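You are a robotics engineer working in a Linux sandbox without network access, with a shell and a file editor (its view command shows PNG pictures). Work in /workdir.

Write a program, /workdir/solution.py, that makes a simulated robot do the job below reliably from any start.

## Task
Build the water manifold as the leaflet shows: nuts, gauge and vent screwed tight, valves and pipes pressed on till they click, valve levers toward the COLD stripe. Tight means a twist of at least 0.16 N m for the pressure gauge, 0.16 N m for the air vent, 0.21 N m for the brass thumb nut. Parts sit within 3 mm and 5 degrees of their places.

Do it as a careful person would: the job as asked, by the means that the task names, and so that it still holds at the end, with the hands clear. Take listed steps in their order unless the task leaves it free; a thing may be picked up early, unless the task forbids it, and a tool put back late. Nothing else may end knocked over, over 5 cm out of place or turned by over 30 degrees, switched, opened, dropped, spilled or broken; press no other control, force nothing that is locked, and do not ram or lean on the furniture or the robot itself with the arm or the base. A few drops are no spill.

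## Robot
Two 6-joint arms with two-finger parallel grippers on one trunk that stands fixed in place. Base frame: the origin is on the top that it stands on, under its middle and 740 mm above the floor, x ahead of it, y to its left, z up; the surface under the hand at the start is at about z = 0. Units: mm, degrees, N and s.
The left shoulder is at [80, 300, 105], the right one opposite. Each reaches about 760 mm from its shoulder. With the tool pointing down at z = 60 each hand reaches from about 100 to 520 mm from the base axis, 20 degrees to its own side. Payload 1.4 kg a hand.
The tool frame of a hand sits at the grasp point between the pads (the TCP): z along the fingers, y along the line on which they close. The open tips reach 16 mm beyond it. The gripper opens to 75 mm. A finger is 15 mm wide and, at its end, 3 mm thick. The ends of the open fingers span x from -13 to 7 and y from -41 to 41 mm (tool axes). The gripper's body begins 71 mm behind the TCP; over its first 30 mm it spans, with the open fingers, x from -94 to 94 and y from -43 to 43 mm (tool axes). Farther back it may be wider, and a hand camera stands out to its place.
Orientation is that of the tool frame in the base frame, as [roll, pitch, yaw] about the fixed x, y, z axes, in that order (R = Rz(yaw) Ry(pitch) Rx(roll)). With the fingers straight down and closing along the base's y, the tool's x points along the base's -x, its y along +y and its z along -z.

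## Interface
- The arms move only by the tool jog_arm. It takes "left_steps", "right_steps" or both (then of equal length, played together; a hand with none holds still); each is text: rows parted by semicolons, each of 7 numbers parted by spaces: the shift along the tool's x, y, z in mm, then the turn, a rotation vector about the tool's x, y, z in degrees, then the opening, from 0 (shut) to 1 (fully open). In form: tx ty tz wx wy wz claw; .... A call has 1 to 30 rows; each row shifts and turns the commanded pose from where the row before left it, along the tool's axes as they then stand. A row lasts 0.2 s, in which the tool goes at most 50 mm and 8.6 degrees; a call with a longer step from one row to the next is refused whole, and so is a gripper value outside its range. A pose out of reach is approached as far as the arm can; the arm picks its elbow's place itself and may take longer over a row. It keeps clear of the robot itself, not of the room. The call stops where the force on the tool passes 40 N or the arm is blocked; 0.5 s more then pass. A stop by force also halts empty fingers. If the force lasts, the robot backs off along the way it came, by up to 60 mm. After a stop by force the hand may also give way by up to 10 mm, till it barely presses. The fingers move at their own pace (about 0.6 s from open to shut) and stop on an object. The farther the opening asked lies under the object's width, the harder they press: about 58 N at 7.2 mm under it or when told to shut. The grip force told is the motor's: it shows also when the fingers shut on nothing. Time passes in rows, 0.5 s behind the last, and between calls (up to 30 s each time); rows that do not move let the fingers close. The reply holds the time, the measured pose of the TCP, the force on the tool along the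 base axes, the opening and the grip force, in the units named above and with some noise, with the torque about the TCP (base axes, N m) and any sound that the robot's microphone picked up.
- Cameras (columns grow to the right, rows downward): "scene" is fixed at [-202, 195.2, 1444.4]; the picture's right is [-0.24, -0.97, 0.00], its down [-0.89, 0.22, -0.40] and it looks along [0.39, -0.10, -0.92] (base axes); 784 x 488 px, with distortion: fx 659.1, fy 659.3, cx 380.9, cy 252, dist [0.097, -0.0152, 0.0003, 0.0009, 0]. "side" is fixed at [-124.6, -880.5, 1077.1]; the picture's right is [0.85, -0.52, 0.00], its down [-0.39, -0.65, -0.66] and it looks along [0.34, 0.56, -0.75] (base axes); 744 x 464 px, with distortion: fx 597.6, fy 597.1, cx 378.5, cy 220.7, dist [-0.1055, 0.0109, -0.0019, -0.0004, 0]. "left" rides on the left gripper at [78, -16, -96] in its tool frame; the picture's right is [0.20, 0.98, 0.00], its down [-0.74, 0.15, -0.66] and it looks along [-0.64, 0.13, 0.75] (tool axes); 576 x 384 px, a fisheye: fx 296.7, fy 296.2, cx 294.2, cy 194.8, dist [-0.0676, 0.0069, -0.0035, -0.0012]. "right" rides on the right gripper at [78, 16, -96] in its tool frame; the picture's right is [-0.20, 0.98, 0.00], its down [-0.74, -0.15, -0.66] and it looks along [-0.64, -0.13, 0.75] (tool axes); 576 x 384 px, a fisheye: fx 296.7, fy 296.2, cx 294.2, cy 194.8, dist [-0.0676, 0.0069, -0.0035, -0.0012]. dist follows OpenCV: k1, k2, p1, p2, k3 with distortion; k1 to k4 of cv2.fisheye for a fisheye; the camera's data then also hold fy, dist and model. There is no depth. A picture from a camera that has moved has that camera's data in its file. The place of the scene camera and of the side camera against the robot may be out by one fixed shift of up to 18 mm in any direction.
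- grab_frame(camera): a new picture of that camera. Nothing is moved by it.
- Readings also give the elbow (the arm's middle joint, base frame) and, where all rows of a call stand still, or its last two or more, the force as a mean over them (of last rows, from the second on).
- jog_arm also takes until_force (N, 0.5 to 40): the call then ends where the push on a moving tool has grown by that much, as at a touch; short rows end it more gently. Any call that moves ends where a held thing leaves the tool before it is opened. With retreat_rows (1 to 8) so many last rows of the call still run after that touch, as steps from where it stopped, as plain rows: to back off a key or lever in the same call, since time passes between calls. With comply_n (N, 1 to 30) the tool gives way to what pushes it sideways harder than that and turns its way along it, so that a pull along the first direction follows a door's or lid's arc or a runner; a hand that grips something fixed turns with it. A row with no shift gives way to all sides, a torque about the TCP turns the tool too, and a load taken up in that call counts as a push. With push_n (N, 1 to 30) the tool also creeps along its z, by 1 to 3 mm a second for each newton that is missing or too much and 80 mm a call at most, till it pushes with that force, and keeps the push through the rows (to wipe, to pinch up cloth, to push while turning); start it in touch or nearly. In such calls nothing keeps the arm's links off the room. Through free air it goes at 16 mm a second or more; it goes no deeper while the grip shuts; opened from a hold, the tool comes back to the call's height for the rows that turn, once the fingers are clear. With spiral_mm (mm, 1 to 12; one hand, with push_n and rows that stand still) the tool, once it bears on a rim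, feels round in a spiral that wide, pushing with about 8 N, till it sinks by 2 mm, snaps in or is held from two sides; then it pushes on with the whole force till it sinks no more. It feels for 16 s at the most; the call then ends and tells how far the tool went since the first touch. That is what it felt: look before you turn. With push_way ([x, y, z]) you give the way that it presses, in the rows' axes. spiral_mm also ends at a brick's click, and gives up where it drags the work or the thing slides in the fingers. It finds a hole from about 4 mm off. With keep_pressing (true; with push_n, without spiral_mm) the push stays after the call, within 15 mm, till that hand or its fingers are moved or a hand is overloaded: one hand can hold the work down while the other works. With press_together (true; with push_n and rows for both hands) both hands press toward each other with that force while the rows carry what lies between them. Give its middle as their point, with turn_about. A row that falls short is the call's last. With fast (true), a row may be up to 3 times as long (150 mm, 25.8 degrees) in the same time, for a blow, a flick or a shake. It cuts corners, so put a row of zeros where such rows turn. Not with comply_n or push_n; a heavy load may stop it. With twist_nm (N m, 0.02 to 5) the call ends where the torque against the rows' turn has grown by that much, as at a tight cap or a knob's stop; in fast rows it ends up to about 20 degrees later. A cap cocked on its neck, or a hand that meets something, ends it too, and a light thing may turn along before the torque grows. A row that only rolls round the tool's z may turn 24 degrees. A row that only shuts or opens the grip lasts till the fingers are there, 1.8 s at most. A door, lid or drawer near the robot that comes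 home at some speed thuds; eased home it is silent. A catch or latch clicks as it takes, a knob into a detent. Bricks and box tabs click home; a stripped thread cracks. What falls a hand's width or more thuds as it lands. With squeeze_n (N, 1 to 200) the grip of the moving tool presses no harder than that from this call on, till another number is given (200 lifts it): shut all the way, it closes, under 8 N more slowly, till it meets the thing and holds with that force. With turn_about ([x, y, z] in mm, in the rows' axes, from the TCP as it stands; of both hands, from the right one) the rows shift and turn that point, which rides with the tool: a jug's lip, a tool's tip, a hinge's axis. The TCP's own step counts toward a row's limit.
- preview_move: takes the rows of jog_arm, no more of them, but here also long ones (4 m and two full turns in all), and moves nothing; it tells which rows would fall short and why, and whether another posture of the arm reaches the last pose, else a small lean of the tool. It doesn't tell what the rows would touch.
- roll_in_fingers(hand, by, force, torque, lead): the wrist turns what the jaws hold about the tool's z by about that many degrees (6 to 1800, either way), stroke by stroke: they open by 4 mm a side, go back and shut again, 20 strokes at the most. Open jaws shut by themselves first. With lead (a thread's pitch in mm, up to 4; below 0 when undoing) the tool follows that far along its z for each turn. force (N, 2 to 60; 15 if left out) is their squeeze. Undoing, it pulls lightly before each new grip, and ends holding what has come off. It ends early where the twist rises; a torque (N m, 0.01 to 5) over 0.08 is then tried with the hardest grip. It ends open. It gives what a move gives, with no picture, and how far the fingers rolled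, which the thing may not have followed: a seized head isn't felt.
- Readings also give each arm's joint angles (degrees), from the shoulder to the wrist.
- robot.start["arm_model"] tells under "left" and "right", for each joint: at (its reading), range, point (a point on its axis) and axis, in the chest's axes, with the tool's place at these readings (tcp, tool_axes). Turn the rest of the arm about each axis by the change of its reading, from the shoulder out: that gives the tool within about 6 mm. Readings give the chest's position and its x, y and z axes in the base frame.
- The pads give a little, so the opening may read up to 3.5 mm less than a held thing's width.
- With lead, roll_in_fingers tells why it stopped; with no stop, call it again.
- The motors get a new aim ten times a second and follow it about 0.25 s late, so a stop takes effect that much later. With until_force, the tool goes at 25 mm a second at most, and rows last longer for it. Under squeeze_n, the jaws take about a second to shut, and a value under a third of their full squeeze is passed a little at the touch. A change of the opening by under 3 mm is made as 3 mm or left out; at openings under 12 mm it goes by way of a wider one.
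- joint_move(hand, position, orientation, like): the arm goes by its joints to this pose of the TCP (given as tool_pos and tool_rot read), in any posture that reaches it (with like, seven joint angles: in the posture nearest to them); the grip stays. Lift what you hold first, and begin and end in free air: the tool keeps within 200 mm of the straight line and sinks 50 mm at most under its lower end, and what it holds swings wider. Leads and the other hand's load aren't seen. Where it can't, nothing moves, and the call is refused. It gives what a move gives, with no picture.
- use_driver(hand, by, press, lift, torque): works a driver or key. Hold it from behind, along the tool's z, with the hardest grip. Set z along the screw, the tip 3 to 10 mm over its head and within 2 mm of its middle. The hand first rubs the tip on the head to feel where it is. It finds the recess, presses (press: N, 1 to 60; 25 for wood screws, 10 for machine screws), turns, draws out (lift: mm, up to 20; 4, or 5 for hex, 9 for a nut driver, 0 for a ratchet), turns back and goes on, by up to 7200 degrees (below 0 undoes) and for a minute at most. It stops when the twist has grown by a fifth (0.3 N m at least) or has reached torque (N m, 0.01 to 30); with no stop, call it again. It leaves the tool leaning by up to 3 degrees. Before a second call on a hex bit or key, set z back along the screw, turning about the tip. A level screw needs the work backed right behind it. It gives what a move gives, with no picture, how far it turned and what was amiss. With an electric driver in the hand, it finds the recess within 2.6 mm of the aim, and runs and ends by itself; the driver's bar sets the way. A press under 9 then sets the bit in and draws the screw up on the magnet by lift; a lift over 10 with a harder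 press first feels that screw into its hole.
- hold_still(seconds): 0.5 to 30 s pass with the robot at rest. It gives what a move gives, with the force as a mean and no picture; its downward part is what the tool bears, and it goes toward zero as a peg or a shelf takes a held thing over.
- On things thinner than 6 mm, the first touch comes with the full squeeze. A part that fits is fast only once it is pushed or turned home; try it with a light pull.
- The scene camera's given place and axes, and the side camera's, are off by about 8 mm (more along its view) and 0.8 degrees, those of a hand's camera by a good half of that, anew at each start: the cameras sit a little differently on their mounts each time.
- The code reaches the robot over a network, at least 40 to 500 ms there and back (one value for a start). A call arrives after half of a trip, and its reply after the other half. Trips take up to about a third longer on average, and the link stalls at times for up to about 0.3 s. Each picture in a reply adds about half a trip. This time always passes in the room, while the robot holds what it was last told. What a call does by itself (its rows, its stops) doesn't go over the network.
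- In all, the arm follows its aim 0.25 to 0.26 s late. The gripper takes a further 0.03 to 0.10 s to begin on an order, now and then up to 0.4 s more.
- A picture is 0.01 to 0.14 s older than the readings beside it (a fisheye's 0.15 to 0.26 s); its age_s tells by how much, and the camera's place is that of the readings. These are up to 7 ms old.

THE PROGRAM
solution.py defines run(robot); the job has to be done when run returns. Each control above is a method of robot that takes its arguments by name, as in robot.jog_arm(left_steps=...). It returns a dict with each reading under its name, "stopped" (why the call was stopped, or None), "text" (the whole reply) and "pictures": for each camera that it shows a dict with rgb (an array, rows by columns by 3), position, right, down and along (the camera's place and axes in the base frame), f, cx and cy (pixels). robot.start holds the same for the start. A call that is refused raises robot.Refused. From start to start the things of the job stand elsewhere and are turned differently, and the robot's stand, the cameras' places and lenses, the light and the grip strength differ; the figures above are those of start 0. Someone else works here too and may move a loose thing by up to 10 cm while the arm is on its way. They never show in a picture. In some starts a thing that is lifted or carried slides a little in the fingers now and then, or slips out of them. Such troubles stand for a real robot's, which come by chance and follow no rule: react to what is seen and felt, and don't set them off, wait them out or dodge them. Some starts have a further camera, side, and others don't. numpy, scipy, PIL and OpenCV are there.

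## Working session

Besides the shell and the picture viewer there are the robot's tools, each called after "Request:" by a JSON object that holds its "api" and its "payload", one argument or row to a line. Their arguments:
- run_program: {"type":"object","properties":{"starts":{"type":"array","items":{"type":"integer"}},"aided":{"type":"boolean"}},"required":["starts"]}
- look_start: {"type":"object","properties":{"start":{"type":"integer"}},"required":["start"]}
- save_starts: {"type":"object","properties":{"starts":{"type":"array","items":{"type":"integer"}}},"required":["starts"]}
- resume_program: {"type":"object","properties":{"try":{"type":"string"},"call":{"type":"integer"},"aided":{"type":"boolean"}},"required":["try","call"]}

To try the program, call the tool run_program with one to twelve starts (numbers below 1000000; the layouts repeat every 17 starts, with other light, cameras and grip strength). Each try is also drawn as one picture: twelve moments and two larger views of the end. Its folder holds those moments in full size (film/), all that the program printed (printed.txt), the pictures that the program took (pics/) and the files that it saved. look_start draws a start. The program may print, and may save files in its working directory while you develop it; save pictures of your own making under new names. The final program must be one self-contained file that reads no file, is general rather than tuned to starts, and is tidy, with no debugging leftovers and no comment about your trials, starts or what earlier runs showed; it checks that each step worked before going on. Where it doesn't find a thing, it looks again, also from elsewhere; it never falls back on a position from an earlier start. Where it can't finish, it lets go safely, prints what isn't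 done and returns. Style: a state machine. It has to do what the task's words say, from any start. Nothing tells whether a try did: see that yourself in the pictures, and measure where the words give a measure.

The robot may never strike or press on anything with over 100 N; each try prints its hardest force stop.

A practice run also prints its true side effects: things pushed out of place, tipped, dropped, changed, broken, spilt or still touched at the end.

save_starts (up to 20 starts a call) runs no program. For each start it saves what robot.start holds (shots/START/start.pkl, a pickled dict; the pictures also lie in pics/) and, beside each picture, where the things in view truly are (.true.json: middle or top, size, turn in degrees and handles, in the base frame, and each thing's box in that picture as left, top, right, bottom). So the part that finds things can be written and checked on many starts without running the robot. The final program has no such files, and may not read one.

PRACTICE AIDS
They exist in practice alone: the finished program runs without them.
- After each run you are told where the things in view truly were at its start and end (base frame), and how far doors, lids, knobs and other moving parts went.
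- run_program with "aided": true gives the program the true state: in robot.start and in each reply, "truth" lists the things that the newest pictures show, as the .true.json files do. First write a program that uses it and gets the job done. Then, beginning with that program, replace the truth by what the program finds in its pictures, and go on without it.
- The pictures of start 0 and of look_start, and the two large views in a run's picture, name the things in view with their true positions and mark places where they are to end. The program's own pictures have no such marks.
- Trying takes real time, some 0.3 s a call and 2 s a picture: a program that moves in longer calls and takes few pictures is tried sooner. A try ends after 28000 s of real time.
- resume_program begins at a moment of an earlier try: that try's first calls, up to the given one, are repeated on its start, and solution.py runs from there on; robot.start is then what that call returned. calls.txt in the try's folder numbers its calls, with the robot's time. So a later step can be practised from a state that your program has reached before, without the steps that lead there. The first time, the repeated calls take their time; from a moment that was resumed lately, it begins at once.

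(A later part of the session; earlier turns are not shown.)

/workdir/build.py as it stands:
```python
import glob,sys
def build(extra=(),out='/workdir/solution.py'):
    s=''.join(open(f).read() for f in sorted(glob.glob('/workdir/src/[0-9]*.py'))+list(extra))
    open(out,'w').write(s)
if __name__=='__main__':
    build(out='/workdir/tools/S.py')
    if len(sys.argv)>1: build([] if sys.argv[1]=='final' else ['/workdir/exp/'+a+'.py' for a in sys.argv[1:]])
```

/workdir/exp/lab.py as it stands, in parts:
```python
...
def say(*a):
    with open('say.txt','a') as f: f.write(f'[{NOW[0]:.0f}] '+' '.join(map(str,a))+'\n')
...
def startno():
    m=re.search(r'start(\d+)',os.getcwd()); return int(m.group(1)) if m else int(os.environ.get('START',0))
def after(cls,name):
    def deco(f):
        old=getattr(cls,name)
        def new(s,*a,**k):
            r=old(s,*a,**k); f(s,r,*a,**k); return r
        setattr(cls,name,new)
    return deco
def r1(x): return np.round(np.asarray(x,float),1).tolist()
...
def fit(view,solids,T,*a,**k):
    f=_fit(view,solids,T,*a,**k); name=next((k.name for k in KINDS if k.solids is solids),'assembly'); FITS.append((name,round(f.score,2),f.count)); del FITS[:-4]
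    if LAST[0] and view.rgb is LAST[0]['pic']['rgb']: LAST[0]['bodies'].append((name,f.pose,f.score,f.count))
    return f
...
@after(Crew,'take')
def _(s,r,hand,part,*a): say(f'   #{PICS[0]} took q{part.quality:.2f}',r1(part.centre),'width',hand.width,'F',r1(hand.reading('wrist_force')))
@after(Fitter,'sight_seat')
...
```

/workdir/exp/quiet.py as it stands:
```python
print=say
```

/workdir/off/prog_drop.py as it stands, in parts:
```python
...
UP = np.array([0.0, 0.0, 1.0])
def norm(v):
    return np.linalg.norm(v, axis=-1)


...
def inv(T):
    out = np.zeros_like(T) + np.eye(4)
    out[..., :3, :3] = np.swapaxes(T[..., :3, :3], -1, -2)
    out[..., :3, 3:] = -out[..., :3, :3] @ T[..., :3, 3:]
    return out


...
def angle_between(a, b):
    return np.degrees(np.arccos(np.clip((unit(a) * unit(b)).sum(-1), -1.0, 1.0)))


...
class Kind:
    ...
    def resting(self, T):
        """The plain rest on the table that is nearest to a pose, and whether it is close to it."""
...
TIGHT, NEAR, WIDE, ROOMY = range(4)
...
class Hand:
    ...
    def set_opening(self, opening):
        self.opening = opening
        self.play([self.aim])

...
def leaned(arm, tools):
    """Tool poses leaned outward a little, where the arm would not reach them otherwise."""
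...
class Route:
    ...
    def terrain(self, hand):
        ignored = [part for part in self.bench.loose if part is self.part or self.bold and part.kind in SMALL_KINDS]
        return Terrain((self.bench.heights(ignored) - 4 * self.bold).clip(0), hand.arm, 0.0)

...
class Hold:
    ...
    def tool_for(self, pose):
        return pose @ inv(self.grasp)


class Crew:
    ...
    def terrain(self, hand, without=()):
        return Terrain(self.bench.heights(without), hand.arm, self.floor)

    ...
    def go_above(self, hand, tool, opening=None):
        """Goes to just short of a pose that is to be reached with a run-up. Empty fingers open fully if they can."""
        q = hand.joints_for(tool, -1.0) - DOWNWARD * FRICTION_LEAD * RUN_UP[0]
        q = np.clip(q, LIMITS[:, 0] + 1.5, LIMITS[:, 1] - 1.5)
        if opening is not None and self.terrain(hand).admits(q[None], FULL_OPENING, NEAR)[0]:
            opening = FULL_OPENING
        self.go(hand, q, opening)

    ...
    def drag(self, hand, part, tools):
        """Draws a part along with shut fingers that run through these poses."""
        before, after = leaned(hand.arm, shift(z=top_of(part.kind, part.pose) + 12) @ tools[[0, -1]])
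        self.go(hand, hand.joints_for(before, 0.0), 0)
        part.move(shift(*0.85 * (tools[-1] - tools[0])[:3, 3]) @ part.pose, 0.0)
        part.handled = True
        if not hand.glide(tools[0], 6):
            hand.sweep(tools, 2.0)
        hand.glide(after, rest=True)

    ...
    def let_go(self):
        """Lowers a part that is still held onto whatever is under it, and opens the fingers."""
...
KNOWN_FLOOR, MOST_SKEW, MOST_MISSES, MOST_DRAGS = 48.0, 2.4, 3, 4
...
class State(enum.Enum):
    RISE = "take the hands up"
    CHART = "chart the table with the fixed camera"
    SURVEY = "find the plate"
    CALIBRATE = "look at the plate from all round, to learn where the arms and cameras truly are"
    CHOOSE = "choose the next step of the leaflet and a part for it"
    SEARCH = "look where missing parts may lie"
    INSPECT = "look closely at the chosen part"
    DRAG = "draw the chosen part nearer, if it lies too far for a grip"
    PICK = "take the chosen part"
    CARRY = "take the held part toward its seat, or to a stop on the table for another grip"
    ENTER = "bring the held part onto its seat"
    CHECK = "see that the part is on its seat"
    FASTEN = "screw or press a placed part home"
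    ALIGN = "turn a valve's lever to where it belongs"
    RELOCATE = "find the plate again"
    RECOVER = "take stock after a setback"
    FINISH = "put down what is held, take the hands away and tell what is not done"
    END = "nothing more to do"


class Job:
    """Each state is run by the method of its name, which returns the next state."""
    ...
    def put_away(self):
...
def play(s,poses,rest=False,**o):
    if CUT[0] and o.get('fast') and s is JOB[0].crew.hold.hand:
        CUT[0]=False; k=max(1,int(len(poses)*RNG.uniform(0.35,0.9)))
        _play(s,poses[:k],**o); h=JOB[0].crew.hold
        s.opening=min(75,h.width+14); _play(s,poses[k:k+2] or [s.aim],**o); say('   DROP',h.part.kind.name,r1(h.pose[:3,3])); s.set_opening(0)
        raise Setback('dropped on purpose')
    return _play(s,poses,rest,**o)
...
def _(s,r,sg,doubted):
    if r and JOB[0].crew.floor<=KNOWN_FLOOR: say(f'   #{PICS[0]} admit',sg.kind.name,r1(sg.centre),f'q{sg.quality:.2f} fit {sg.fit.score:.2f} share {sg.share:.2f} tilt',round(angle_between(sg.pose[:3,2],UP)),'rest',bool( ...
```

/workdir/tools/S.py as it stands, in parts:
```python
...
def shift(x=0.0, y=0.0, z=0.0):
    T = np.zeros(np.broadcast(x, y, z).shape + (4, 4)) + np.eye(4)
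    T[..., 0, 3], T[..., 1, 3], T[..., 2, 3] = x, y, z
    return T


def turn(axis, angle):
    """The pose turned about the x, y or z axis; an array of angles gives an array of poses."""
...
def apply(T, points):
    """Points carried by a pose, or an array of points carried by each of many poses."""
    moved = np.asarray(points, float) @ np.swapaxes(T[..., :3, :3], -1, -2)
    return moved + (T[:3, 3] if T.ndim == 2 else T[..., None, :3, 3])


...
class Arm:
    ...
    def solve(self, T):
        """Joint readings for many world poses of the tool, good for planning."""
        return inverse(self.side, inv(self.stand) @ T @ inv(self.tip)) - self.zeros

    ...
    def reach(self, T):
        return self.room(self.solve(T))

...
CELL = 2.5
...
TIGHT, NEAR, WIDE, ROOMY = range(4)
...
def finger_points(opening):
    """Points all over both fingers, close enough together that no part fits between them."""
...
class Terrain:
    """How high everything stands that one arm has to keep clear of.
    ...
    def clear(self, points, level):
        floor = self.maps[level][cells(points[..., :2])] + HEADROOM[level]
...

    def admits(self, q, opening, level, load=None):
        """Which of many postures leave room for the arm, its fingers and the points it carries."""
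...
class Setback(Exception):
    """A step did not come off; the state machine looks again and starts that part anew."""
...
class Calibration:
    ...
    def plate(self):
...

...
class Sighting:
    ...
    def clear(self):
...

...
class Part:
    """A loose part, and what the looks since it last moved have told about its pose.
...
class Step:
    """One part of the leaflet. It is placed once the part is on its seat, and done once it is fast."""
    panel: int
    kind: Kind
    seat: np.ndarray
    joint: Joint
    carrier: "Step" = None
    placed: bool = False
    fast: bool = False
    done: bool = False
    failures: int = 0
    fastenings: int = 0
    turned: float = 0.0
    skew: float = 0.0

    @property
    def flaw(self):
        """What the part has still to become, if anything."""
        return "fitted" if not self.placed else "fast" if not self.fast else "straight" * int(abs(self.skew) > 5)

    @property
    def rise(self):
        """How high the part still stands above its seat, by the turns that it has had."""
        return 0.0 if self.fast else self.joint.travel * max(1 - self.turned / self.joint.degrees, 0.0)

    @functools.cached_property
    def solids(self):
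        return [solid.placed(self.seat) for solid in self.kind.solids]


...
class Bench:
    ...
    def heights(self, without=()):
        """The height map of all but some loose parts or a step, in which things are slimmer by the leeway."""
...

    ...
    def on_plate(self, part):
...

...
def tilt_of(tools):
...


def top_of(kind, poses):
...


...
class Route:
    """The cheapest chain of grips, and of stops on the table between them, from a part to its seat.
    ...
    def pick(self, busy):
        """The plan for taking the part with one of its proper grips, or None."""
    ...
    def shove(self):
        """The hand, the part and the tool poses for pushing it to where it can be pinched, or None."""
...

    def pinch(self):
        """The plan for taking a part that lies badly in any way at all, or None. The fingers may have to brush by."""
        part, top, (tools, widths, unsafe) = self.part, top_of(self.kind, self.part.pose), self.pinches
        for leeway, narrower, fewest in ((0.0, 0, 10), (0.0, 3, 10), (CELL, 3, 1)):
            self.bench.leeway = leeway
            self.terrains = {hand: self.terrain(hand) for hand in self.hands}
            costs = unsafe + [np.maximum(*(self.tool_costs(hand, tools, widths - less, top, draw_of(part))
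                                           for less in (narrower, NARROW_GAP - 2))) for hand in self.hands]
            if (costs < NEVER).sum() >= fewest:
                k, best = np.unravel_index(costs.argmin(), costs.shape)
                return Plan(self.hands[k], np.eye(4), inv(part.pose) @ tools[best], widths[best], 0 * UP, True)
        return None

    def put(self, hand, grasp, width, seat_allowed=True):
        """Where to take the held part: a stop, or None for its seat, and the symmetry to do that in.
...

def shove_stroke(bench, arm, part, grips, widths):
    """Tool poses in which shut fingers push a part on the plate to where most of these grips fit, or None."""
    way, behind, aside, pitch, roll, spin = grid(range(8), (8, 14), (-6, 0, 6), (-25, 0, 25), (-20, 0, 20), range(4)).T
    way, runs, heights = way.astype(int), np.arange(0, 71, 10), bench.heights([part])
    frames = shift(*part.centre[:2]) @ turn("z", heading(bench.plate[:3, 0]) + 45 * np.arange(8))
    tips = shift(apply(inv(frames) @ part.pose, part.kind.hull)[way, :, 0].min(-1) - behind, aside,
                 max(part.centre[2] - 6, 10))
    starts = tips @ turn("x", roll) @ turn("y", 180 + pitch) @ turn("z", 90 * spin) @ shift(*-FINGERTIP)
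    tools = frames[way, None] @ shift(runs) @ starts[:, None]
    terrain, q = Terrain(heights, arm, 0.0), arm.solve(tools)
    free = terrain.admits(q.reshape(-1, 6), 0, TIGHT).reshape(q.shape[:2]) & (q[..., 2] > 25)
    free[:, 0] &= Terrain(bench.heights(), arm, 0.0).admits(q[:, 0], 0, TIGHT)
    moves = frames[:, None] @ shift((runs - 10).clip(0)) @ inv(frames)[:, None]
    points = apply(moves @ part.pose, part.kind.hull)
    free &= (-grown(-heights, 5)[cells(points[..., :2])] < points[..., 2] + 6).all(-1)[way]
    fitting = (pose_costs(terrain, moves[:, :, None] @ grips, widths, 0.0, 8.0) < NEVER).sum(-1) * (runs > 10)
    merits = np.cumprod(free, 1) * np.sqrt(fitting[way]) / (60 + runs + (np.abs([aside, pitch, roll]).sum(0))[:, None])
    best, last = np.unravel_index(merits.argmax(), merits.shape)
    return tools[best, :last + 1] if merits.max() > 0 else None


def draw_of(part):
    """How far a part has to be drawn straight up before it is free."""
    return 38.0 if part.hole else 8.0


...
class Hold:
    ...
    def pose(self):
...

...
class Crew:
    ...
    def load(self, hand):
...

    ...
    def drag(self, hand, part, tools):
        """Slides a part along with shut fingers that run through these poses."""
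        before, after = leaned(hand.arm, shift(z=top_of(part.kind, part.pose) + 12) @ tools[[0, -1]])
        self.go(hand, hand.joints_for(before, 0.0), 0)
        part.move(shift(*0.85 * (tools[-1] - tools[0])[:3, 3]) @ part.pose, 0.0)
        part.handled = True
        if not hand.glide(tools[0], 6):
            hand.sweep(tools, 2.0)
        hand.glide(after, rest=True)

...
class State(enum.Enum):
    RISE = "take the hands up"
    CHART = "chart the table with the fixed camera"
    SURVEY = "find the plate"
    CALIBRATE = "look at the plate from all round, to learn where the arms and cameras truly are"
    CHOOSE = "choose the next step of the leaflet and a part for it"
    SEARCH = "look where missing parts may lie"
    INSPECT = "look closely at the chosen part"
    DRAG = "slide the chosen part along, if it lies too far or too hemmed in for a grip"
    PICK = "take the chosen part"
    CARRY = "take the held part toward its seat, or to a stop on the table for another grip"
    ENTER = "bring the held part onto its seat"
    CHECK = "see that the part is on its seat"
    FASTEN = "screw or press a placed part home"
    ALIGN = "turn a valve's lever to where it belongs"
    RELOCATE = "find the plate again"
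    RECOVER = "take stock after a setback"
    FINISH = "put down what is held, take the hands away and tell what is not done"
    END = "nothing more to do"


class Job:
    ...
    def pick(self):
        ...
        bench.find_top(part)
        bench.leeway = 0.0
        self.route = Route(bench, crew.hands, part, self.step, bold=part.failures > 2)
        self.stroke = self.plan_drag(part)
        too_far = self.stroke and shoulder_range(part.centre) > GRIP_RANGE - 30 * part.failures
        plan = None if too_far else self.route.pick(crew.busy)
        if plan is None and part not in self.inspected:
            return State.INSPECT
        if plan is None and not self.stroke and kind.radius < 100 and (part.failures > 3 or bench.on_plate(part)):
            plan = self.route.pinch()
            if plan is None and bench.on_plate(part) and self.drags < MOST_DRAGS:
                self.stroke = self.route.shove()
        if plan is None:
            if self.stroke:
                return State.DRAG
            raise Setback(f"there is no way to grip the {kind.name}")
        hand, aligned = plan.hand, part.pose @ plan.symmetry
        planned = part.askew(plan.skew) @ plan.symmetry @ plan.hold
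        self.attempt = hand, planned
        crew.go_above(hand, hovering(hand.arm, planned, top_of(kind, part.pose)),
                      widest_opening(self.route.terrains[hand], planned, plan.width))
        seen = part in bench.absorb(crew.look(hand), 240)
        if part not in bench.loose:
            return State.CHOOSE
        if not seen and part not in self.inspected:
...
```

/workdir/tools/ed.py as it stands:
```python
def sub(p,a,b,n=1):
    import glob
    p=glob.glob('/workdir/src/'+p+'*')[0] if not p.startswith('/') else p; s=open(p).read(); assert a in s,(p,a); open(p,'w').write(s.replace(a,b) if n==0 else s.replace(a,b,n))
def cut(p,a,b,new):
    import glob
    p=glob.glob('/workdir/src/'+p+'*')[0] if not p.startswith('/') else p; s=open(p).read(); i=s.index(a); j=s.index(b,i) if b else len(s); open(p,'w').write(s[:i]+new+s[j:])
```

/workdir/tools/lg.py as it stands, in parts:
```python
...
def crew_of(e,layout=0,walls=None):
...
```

```bash
cd /workdir; PYTHONPATH=tools python - <<'E'
from ed import *
sub('09','((0.0, 0, 10), (0.0, 3, 10), (CELL, 3, 1))','((0.0, 0, 10), (0.0, 3, 10), (CELL, 3, 3), (2 * CELL, 3, 1))')
E
python build.py; cd tools; python t94.py; cat > t97.py <<'E'
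from lg import *
import pickle,time,collections
H=pickle.load(open('hard.pkl','rb')); rng=np.random.default_rng(int(sys.argv[1])); tally=collections.Counter()
for trial in range(30):
    n,e,i=H[rng.integers(len(H))]; C=crew_of(e,n); B=C.bench; B.loose=[p for p in B.loose if p.hole]
    k=int(rng.choice([6,7,8,9,10,11,12,13,8,9,10,11,12,13])); step=B.steps[k]; kind=step.kind
    for j,s in enumerate(B.steps): s.placed=s.fast=j<6 or (j<8 and (k>7 or j!=k and rng.random()<.5)) or (8<=j<11 and (k>10 or k>7 and j!=k and rng.random()<.5)) or (11<=j<14 and k>10 and j!=k and rng.random()<.5)
    for _ in range(200):
        rest=kind.rests[rng.integers(1,len(kind.rests))]; T=shift(rng.uniform(-90,90),rng.uniform(-13,13),6)@turn('z',rng.choice([0,180])+rng.normal(0,12))@rest
        if np.abs(apply(T,kind.hull)[:,1]).max()<25.5 and np.abs(apply(T,kind.hull)[:,0]).max()<117: break
    part=Part(kind,B.plate@T,0.7); B.loose.append(part); R=Route(B,C.hands,part,step); plan=R.pick(C.hands[0]); res='proper'
    if plan is None:
        plan=R.pinch(); res=f'lee{B.leeway}' if plan else 'shove' if R.shove() else 'none'
    tally[kind.name.split()[-1],res]+=1; print(trial,k,kind.name,apply(T,kind.middle).round(),res,plan and (plan.width,round(tilt_of(part.pose@plan.symmetry@plan.hold))),flush=True)
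print(sorted(tally.items()))
E
python t97.py 1 > /tmp/a1 & python t97.py 2 > /tmp/a2; wait; cat /tmp/a1; tail -1 /tmp/a2
```

```text
0 300 blue valve left w55/75 t16 lee5.0 path True stop falls 3.3/6.8s | right w56/75 t38 lee5.0 path True stop stays 3.2/5.6s
1 301 gauge right w40/60 t21 lee0.0 path True stop falls 2.7/5.2s | left w22/42 t17 lee0.0 path True stop falls 2.7/5.5s
3 303 blue pipe left w15/35 t6 lee0.0 path True stop falls 1.2/3.2s | right w15/35 t4 lee0.0 path True stop falls 1.1/3.2s
4 303 blue pipe right w16/36 t16 lee5.0 path True stop stays 1.7/3.5s | right w16/36 t5 lee5.0 path True stop stays 1.4/2.8s
5 303 blue valve right w55/75 t12 lee0.0 path True stop falls 2.1/5.1s | right w55/75 t5 lee0.0 path True stop falls 1.7/3.4s
6 303 blue valve right w25/45 t27 lee2.5 path True stop falls 1.8/3.1s | right w25/32 t23 lee2.5 path True stop stays 1.8/3.1s
7 306 blue valve left w56/75 t32 lee2.5 path True stop stays 2.1/3.5s | left w55/75 t24 lee2.5 path True stop stays 2.7/4.7s
8 307 blue pipe left w16/23 t6 lee5.0 path True stop stays 1.3/2.8s | left w16/23 t9 lee5.0 path True stop falls 1.3/3.1s
9 307 blue pipe left w16/26 t46 lee5.0 path True stop stays 1.7/3.4s | left w16/23 t12 lee5.0 path True stop falls 1.5/3.4s
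11 309 red valve right w59/75 t6 lee0.0 path True stop falls 1.8/4.4s | right w55/75 t5 lee0.0 path True stop falls 1.7/4.7s
12 311 blue pipe none, shove None 0.5s | none, shove None 0.5s
13 311 red valve left w55/75 t8 lee5.0 path True stop stays 2.9/5.2s | left w55/75 t3 lee5.0 path True stop stays 2.9/5.3s
240
0 13 blue valve [81.  1. 17.] none None
1 9 red valve [83.  0. 17.] none None
2 9 red valve [63. -3. 17.] lee5.0 (np.float64(55.0), 20)
3 11 blue valve [51. -3. 17.] none None
4 8 red valve [65.  4. 17.] lee5.0 (np.float64(56.0), 11)
5 12 blue valve [-79.   3.  17.] lee5.0 (np.float64(56.0), 4)
6 11 blue valve [-58.   3.  17.] none None
7 13 blue valve [-21.   0.  17.] lee5.0 (np.float64(56.0), 9)
8 12 blue valve [57.  1. 17.] none None
9 10 red valve [-77.  -1.  17.] lee5.0 (np.float64(56.0), 15)
10 9 red valve [51.  0. 17.] none None
11 12 blue valve [84. -0. 17.] none None
12 10 red valve [-35.   7.  17.] lee0.0 (np.float64(55.0), 25)
13 11 blue valve [24.  2. 17.] lee5.0 (np.float64(56.0), 15)
14 7 gauge [42.  3. 24.] lee0.0 (np.float64(39.0), 7)
15 11 blue valve [ 8.  2. 17.] none None
16 8 red valve [-63.  -5.  17.] lee5.0 (np.float64(56.0), 41)
17 10 red valve [-82.  -3.  17.] none None
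18 10 red valve [-73.  -3.  17.] lee2.5 (np.float64(56.0), 19)
19 9 red valve [44. -2. 17.] lee5.0 (np.float64(57.0), 25)
20 6 vent [-63.  -3.  25.] lee5.0 (np.float64(30.0), 11)
21 8 red valve [24. -2. 17.] lee5.0 (np.float64(55.0), 9)
22 11 blue valve [-78.   7.  17.] lee5.0 (np.float64(57.0), 41)
23 13 blue valve [-77.  -3.  17.] none None
24 12 blue valve [61. -6. 17.] none None
25 8 red valve [-78.  -6.  17.] lee5.0 (np.float64(55.0), 14)
26 9 red valve [50. -0. 17.] none None
27 9 red valve [-21.  -2.  17.] lee2.5 (np.float64(55.0), 34)
28 6 vent [58.  8. 25.] proper (np.int64(54), 25)
29 9 red valve [61.  2. 17.] none None
[(('gauge', 'lee0.0'), 1), (('valve', 'lee0.0'), 1), (('valve', 'lee2.5'), 2), (('valve', 'lee5.0'), 11), (('valve', 'none'), 13), (('vent', 'lee5.0'), 1), (('vent', 'proper'), 1)]
[(('gauge', 'lee2.5'), 1), (('gauge', 'proper'), 1), (('valve', 'lee0.0'), 1), (('valve', 'lee2.5'), 7), (('valve', 'lee5.0'), 9), (('valve', 'none'), 6), (('valve', 'proper'), 3), (('vent', 'lee2.5'), 1), (('vent', 'proper'), 1)]
```

```bash
cd /workdir; PYTHONPATH=tools python - <<'E'
from ed import *
cut('09','def shove_stroke(','def draw_of(','')
cut('09','''    @functools.cached_property
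    def pinches(self):''','''    def pinch(self):''','')
sub('09','''        part, top, (tools, widths, unsafe) = self.part, top_of(self.kind, self.part.pose), self.pinches
''','''        part, top, chance = self.part, top_of(self.kind, self.part.pose), np.random.default_rng(self.part.failures)
        tools, widths, unsafe = map(np.concatenate, zip(*(pinches(self.kind, part.pose, chance) for _ in range(10))))
''')
cut('12','''        if plan is None and not self.stroke and''','''        hand, aligned =''','''        if plan is None and self.stroke:
            return State.DRAG
        if plan is None and kind.radius < 100 and (part.failures > 3 or bench.on_plate(part)):
            plan = self.route.pinch()
        if plan is None:
            raise Setback(f"there is no way to grip the {kind.name}")
''')
sub('12','DRAG = "slide the chosen part along, if it lies too far or too hemmed in for a grip"','DRAG = "draw the chosen part nearer, if it lies too far for a grip"')
sub('10','"""Slides a part along with shut fingers','"""Draws a part along with shut fingers')
E
python build.py; cd tools; cat > t98.py <<'E'
from lg import *
import pickle,time,collections,S
H=pickle.load(open('hard.pkl','rb')); rng=np.random.default_rng(int(sys.argv[1])); tally=collections.Counter()
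for trial in range(20):
    n,e,i=H[rng.integers(len(H))]; C=crew_of(e,n); B=C.bench; B.loose=[p for p in B.loose if p.hole]
    k=int(rng.choice([8,9,10,11,12,13])); step=B.steps[k]; kind=step.kind
    for j,s in enumerate(B.steps): s.placed=s.fast=j<8 or (8<=j<11 and (k>10 or k>7 and j!=k and rng.random()<.5)) or (11<=j<14 and k>10 and j!=k and rng.random()<.5)
    for _ in range(200):
        rest=kind.rests[1]; T=shift(rng.uniform(-90,90),rng.uniform(-13,13),6)@turn('z',rng.choice([0,180])+rng.normal(0,12))@rest
        if np.abs(apply(T,kind.hull)[:,1]).max()<25.5 and np.abs(apply(T,kind.hull)[:,0]).max()<117: break
    part=Part(kind,B.plate@T,0.7); B.loose.append(part); ch=np.random.default_rng(0)
    tools,widths,unsafe=map(np.concatenate,zip(*(pinches(kind,part.pose,ch) for _ in range(10)))); out=[]
    for lee in (0,2.5,5,7.5):
        B.leeway=lee; res=np.zeros(4,int)
        for h in C.hands:
            t=Terrain(B.heights([part]),h.arm,0.); ok=h.arm.reach(tools)>2.5; q=h.arm.solve(tools[ok]); w=widths[ok]; fing=np.zeros(len(q),bool); al=fing.copy()
            for x in np.unique(w):
                m=w==x; fing[m]=t.clear(apply(tools[ok][m],finger_points(min(int(x)+7,75))),TIGHT)&t.clear(apply(tools[ok][m],finger_points(int(x)+2)),TIGHT); al[m]=fing[m]&t.admits(q[m],min(int(x)+7,75),TIGHT)
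            res+=[ok.sum(),fing.sum(),al.sum(),(al&(w<45)).sum()]
        out.append(res.tolist()[1:])
    print(trial,[j for j in range(8,14) if B.steps[j].placed],apply(T,kind.middle).round(),len(tools),res[0],out,flush=True)
E
python t98.py 1
```

```text
0 [8, 9, 10, 13] [81.  1. 17.] 6708 4051 [[0, 0, 0], [0, 0, 0], [0, 0, 0], [12, 2, 0]]
1 [10] [83.  0. 17.] 6926 4461 [[0, 0, 0], [0, 0, 0], [0, 0, 0], [3, 3, 0]]
2 [8] [63. -3. 17.] 6863 5131 [[0, 0, 0], [0, 0, 0], [40, 25, 2], [130, 72, 4]]
3 [8, 9, 10] [51. -3. 17.] 6685 5166 [[0, 0, 0], [0, 0, 0], [0, 0, 0], [3, 0, 0]]
4 [8] [65.  4. 17.] 6932 4670 [[0, 0, 0], [0, 0, 0], [29, 13, 0], [80, 40, 0]]
5 [8, 9, 10] [-79.   3.  17.] 6913 6747 [[0, 0, 0], [0, 0, 0], [5, 4, 0], [30, 23, 0]]
6 [8] [-58.   3.  17.] 6819 6885 [[0, 0, 0], [3, 0, 0], [66, 35, 0], [161, 106, 6]]
7 [8, 9, 10, 12] [-21.   0.  17.] 6886 5784 [[9, 0, 0], [25, 0, 0], [100, 5, 0], [203, 10, 0]]
8 [] [57.  1. 17.] 6852 7181 [[0, 0, 0], [0, 0, 0], [7, 5, 5], [39, 22, 20]]
9 [8, 9, 10, 11, 13] [-77.  -1.  17.] 6906 5843 [[0, 0, 0], [0, 0, 0], [7, 0, 0], [53, 7, 0]]
10 [8, 9, 10, 11, 13] [51.  0. 17.] 6755 7133 [[0, 0, 0], [0, 0, 0], [0, 0, 0], [1, 0, 0]]
11 [8, 9, 10, 12] [84. -0. 17.] 6936 5192 [[0, 0, 0], [0, 0, 0], [0, 0, 0], [0, 0, 0]]
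12 [8, 9, 10, 13] [-35.   7.  17.] 6702 3828 [[0, 0, 0], [2, 1, 0], [18, 15, 0], [64, 56, 0]]
13 [8, 9, 10] [24.  2. 17.] 6711 4728 [[0, 0, 0], [2, 2, 0], [15, 15, 0], [72, 53, 0]]
14 [9, 10] [ 8.  2. 17.] 6739 3909 [[0, 0, 0], [0, 0, 0], [5, 5, 0], [44, 43, 0]]
15 [8, 9, 10, 12, 13] [-63.  -5.  17.] 6713 3885 [[0, 0, 0], [0, 0, 0], [1, 0, 0], [8, 0, 0]]
16 [8, 9, 10, 11, 13] [-82.  -3.  17.] 6884 5443 [[0, 0, 0], [0, 0, 0], [0, 0, 0], [4, 0, 0]]
17 [] [-73.  -3.  17.] 6937 6965 [[5, 5, 0], [36, 36, 0], [153, 149, 13], [308, 294, 33]]
18 [8, 10] [44. -2. 17.] 6854 5283 [[0, 0, 0], [0, 0, 0], [6, 2, 0], [22, 14, 2]]
19 [10] [-79.  -5.  17.] 6885 5717 [[0, 0, 0], [0, 0, 0], [9, 9, 0], [43, 43, 0]]
```

```bash
cd /workdir; cat > exp/drop2.py <<'E'

MOST_ROBOT_SECONDS=float(os.environ.get('LIMIT',1150))
RNG=np.random.default_rng(startno()); LEFT={}; KEEP=set()
def programme(B):
    S=B.steps; v=startno()%4
    order=[[(8,2,1),(9,2,1),(11,2,1),(10,2,1),(12,2,1)],
           [(6,2,1),(7,2,1),(9,2,1),(12,2,1),(8,2,1)],
           [(4,3,0),(2,3,0),(9,2,1),(12,2,1),(8,2,1)],
           [(12,2,1),(9,2,1),(18,2,1),(11,2,1),(8,2,1)]][v]
    for s in S[2:]: s.panel=99
    for k,(i,n,keep) in enumerate(order):
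        S[i].panel=3+k; LEFT[S[i]]=n
        if keep: KEEP.add(S[i])
_choose=Job.choose
def choose(s):
    if not LEFT: programme(s.bench)
    if s.step and not s.step.done and s.setbacks>8:
        say('   GIVEUP'); s.step.done=True; s.setbacks=0; s.part=None
    if all(x.done for x in s.bench.steps if x.panel<99): return State.FINISH
    return _choose(s)
Job.choose=choose
_enter=Job.enter
def enter(s):
    st,c=s.step,s.crew; h=c.hold
    if LEFT.get(st,0)>0:
        LEFT[st]-=1; s.setbacks=0
        for _ in range(30):
            pose=s.bench.plate@shift(RNG.uniform(-100,100)-st.seat[0,3],RNG.normal(0,14)-st.seat[1,3],RNG.uniform(30,70))@st.seat
            tool=leaned(h.hand.arm,h.tool_for(pose))
            if h.hand.arm.reach(tool)>8 and c.terrain(h.hand).admits(h.hand.arm.solve(tool[None]),75,NEAR,c.load(h.hand))[0]:
                c.go_above(h.hand,tool); h.hand.set_opening(min(75,h.width+20)); say('   DROP',h.part.kind.name,r1(apply(inv(s.bench.plate),h.pose[:3,3]))); h.hand.set_opening(0)
                raise Setback('dropped on purpose')
    elif st in LEFT and st not in KEEP:
        s.misses=MOST_MISSES; s.put_away(); s.crew.let_go(); st.done=True; s.part=None; s.setbacks=s.searches=s.picks=s.drags=0
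        return State.CHOOSE
    return _enter(s)
Job.enter=enter
def truth_near(kind,c):
    ts=[t for t in TRUTH[0] or [] if kind.name.split()[-1] in t['name']]
    if not ts: return None
    t=min(ts,key=lambda t:norm(c-t['centre'])); return t['name'],r1(np.array(t['centre'])-c),t['yaw'],t['tilt']
@after(Bench,'admit')
def _(s,r,sg,doubted):
    if r and JOB[0].crew.floor<=KNOWN_FLOOR: say(f'   #{PICS[0]} admit',sg.kind.name,r1(sg.centre),'rel',r1(apply(inv(s.plate),sg.centre)),f'q{sg.quality:.2f} fit {sg.fit.score:.2f} share {sg.share:.2f} tilt',round(angle_between(sg.pose[:3,2],UP)),'rest',bool(sg.kind.resting(sg.pose)[1]),'truth',truth_near(sg.kind,sg.centre))
E
cat src/[0-9]*.py exp/lab.py exp/drop2.py > off/prog_drop.py; cd tools; for n in 0 1; do (PROG=/workdir/off/prog_drop.py timeout 500 python world.py $n n > ../off/$n.out 2>&1 &) ; done; sleep 200; tail -3 ../off/0.out ../off/1.out; grep -h -E "##|DROP|pinch|GIVEUP|Traceback|END" ../off/0/say.txt ../off/1/say.txt | cut -c1-170
```

```text
[138]   ## AttributeError 'Plan' object has no attribute 'quality' Traceback (most recent call last):
[143]   ## AttributeError 'Plan' object has no attribute 'quality' Traceback (most recent call last):tail: option used in invalid context -- 3
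```

```bash
cd /workdir; sed -i "s/^def _(s,r,hand,part,\*a): say(f'   #{PICS\[0\]} took q{part.quality:.2f}',r1(part.centre),'width',hand.width,'F',r1(hand.reading('wrist_force')))/def _(s,r,part,plan,*a): hand=plan.hand; say(f'   #{PICS[0]} took q{part.quality:.2f}',r1(part.centre),'width',hand.width,'F',r1(hand.reading('wrist_force')))/" exp/lab.py; grep -n "took q" exp/lab.py | cut -c1-60
cat src/[0-9]*.py exp/lab.py exp/drop2.py > off/prog_drop.py; cd tools; for n in 0 1; do PROG=/workdir/off/prog_drop.py timeout 550 python world.py $n n > ../off/$n.out 2>&1 & done; wait; tail -n 3 ../off/0.out ../off/1.out | cut -c1-200; grep -h -E "##|DROP|pinch|GIVEUP|Traceback|END" ../off/0/say.txt ../off/1/say.txt | cut -c1-170
```

```text
81:def _(s,r,part,plan,*a): hand=plan.hand; say(f'   #{PICS[
==> ../off/0.out <==
Not done: the blue pipe of panel 99 is not fitted.
Not done: the blue pipe of panel 99 is not fitted.
RESULT 0 robot 1093s calls 414 real 164s bad ['clamp:loose', 'clamp:loose', 'nut:loose']13 setbacks 1 hits 1 stops 12 torques []

==> ../off/1.out <==
Not done: the blue pipe of panel 99 is not fitted.
Not done: the blue pipe of panel 99 is not fitted.
RESULT 1 robot 1084s calls 403 real 146s bad ['clamp:loose', 'clamp:loose', 'nut:loose']13 setbacks 3 hits 0 stops 7 torques [0.49, 0.45]
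[263]    DROP red valve [26.6, 1.7, 113.2]
[293]    DROP red valve [-96.5, -7.4, 143.6]
[408]    DROP red valve [-66.0, -6.0, 130.3]
[434]    DROP red valve [-39.0, 17.6, 111.1]
[565]    DROP blue valve [-53.9, 1.5, 109.0]
[661]    DROP blue valve [-20.3, -14.2, 112.3]
[720]   ## Setback the blue valve gets no nearer to its seat 
[843]    DROP red valve [-83.2, 10.3, 156.1]
[921]    DROP red valve [-13.0, -6.2, 129.8]
[1013]    DROP blue valve [90.7, 14.6, 142.0]
[1044]    DROP blue valve [91.1, 31.3, 117.4]
[1093] END cpu 164 MB 242 pics 122
[275]    DROP vent [5.1, 14.8, 112.6]
[310]    DROP vent [91.2, 13.5, 129.8]
[485]    DROP gauge [63.1, 12.9, 134.3]
[501]   ## Setback the gauge is not made out 
[504]   ## Setback the gauge is not made out 
[507]   ## Setback the gauge is not made out 
[530]    DROP gauge [-92.2, 1.3, 127.1]
[760]    DROP red valve [-32.8, -0.0, 119.7]
[818]    DROP red valve [-8.7, 2.5, 124.5]
[930]    DROP blue valve [-58.8, -2.4, 136.4]
[955]    DROP blue valve [-91.2, -6.0, 122.9]
[1011]    DROP red valve [-87.3, 1.2, 139.0]
[1035]    DROP red valve [-70.4, 8.6, 132.9]
[1084] END cpu 146 MB 243 pics 108
```

```bash
cd /workdir; cat > exp/forcepinch.py <<'E'

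PINCHED=set(); _rp=Route.pick
def rp(s,busy):
    if s.kind.radius<100 and s.step not in PINCHED and not s.part.hole:
        s.part.failures=max(4,s.part.failures); return None
    return _rp(s,busy)
Route.pick=rp
@after(Crew,'take')
def _(s,r,part,plan,*a): PINCHED.add(JOB[0].step); part.failures=0
E
cat src/[0-9]*.py exp/lab.py exp/forcepinch.py > off/prog_drop.py; cd tools; for n in 2 3; do PROG=/workdir/off/prog_drop.py timeout 570 python world.py $n n > ../off/$n.out 2>&1 & done; wait; tail -n 2 ../off/2.out ../off/3.out | cut -c1-200; grep -h -E "##|DROP|pinch|GIVEUP|Traceback|END" ../off/2/say.txt ../off/3/say.txt | cut -c1-170
```

```text
==> ../off/2.out <==
The manifold is built.
RESULT 2 robot 2164s calls 742 real 291s bad []0 setbacks 1 hits 3 stops 18 torques [0.41, 0.41, 0.49, 0.45]

==> ../off/3.out <==
The manifold is built.
RESULT 3 robot 2543s calls 835 real 337s bad []0 setbacks 10 hits 27 stops 20 torques [0.41, 0.41, 0.51, 0.45]
[259]    pinch ('right', 'w', 22.0, 'tilt', 34, 'at', [163.5, 201.6, 19.3], 'leeway', 0.0)
[335]    pinch ('left', 'w', 22.0, 'tilt', 1, 'at', [285.0, 610.5, 18.8], 'leeway', 0.0)
[426]    pinch ('left', 'w', 27.0, 'tilt', 1, 'at', [462.4, 455.0, 17.7], 'leeway', 0.0)
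[654]    pinch ('left', 'w', 27.0, 'tilt', 45, 'at', [261.7, 617.7, 17.9], 'leeway', 0.0)
[905]    pinch ('right', 'w', 40.0, 'tilt', 4, 'at', [260.5, -170.3, 18.6], 'leeway', 0.0)
[1078]    pinch ('right', 'w', 55.0, 'tilt', 14, 'at', [510.3, -205.3, 24.8], 'leeway', 0.0)
[1287]    pinch ('left', 'w', 55.0, 'tilt', 9, 'at', [132.4, 41.1, 25.3], 'leeway', 0.0)
[1392]    pinch ('right', 'w', 55.0, 'tilt', 6, 'at', [306.0, -300.7, 27.7], 'leeway', 0.0)
[1503]    pinch ('left', 'w', 55.0, 'tilt', 4, 'at', [447.0, 72.0, 19.2], 'leeway', 0.0)
[1601]   ## Setback the blue valve is not made out 
[1611]    pinch ('right', 'w', 55.0, 'tilt', 2, 'at', [334.8, -447.2, 19.7], 'leeway', 0.0)
[1722]    pinch ('right', 'w', 56.0, 'tilt', 22, 'at', [513.9, -74.6, 23.1], 'leeway', 0.0)
[1827]    pinch ('left', 'w', 25.0, 'tilt', 36, 'at', [175.8, -276.8, 25.6], 'leeway', 2.5)
[2164] END cpu 287 MB 264 pics 192
[281]    pinch ('left', 'w', 22.0, 'tilt', 5, 'at', [414.1, 204.8, 20.3], 'leeway', 0.0)
[365]    pinch ('left', 'w', 22.0, 'tilt', 1, 'at', [519.6, 139.5, 18.5], 'leeway', 0.0)
[451]    pinch ('left', 'w', 27.0, 'tilt', 1, 'at', [218.2, 92.0, 18.3], 'leeway', 0.0)
[702]    pinch ('left', 'w', 28.0, 'tilt', 6, 'at', [367.7, 228.8, 19.1], 'leeway', 0.0)
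[950]    pinch ('right', 'w', 39.0, 'tilt', 19, 'at', [467.7, -634.2, 38.8], 'leeway', 0.0)
[1125]    pinch ('right', 'w', 30.0, 'tilt', 6, 'at', [384.7, -462.8, 21.0], 'leeway', 0.0)
[1329]    pinch ('right', 'w', 55.0, 'tilt', 2, 'at', [202.1, -473.3, 22.0], 'leeway', 0.0)
[1506]    pinch ('right', 'w', 55.0, 'tilt', 46, 'at', [412.4, -813.6, 26.7], 'leeway', 0.0)
[1517]    pinch ('right', 'w', 55.0, 'tilt', 46, 'at', [420.9, -821.5, 20.4], 'leeway', 0.0)
[1690]    pinch None
[1690]   ## Setback there is no way to grip the red valve 
[1706]    pinch None
[1706]   ## Setback there is no way to grip the red valve 
[1712]    pinch None
[1712]   ## Setback there is no way to grip the red valve 
[1726]    pinch ('right', 'w', 58.0, 'tilt', 53, 'at', [558.3, -772.2, 24.8], 'leeway', 5.0)
[1735]    pinch None
[1735]   ## Setback there is no way to grip the red valve 
[1744]    pinch None
[1744]   ## Setback there is no way to grip the red valve 
[1749]    pinch None
[1749]   ## Setback there is no way to grip the red valve 
[1756]    pinch None
[1756]   ## Setback there is no way to grip the red valve 
[1761]    pinch None
[1761]   ## Setback there is no way to grip the red valve 
[1768]    pinch None
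[1768]   ## Setback there is no way to grip the red valve 
[1773]    pinch None
[1773]   ## Setback there is no way to grip the red valve 
[1787]    pinch ('right', 'w', 55.0, 'tilt', 51, 'at', [548.5, -769.4, 32.9], 'leeway', 5.0)
[1897]    pinch ('right', 'w', 55.0, 'tilt', 1, 'at', [172.4, -652.5, 19.1], 'leeway', 0.0)
[2005]    pinch ('right', 'w', 55.0, 'tilt', 1, 'at', [191.0, -774.4, 23.3], 'leeway', 0.0)
[2231]    pinch ('right', 'w', 25.0, 'tilt', 41, 'at', [622.5, -546.2, 20.9], 'leeway', 2.5)
[2543] END cpu 345 MB 275 pics 215
```

```bash
cd /workdir; PYTHONPATH=tools python - <<'E'
from ed import *
sub('09','''widths[best], 0 * UP, True)
        return None
''','''widths[best], 0 * UP, True)
        self.bench.leeway = 0.0
        return None
''')
E
python build.py lab quiet drop2; cp -r src old/src_021; python -c "import ast;ast.parse(open('solution.py').read())"
```

```text
(no output)
```

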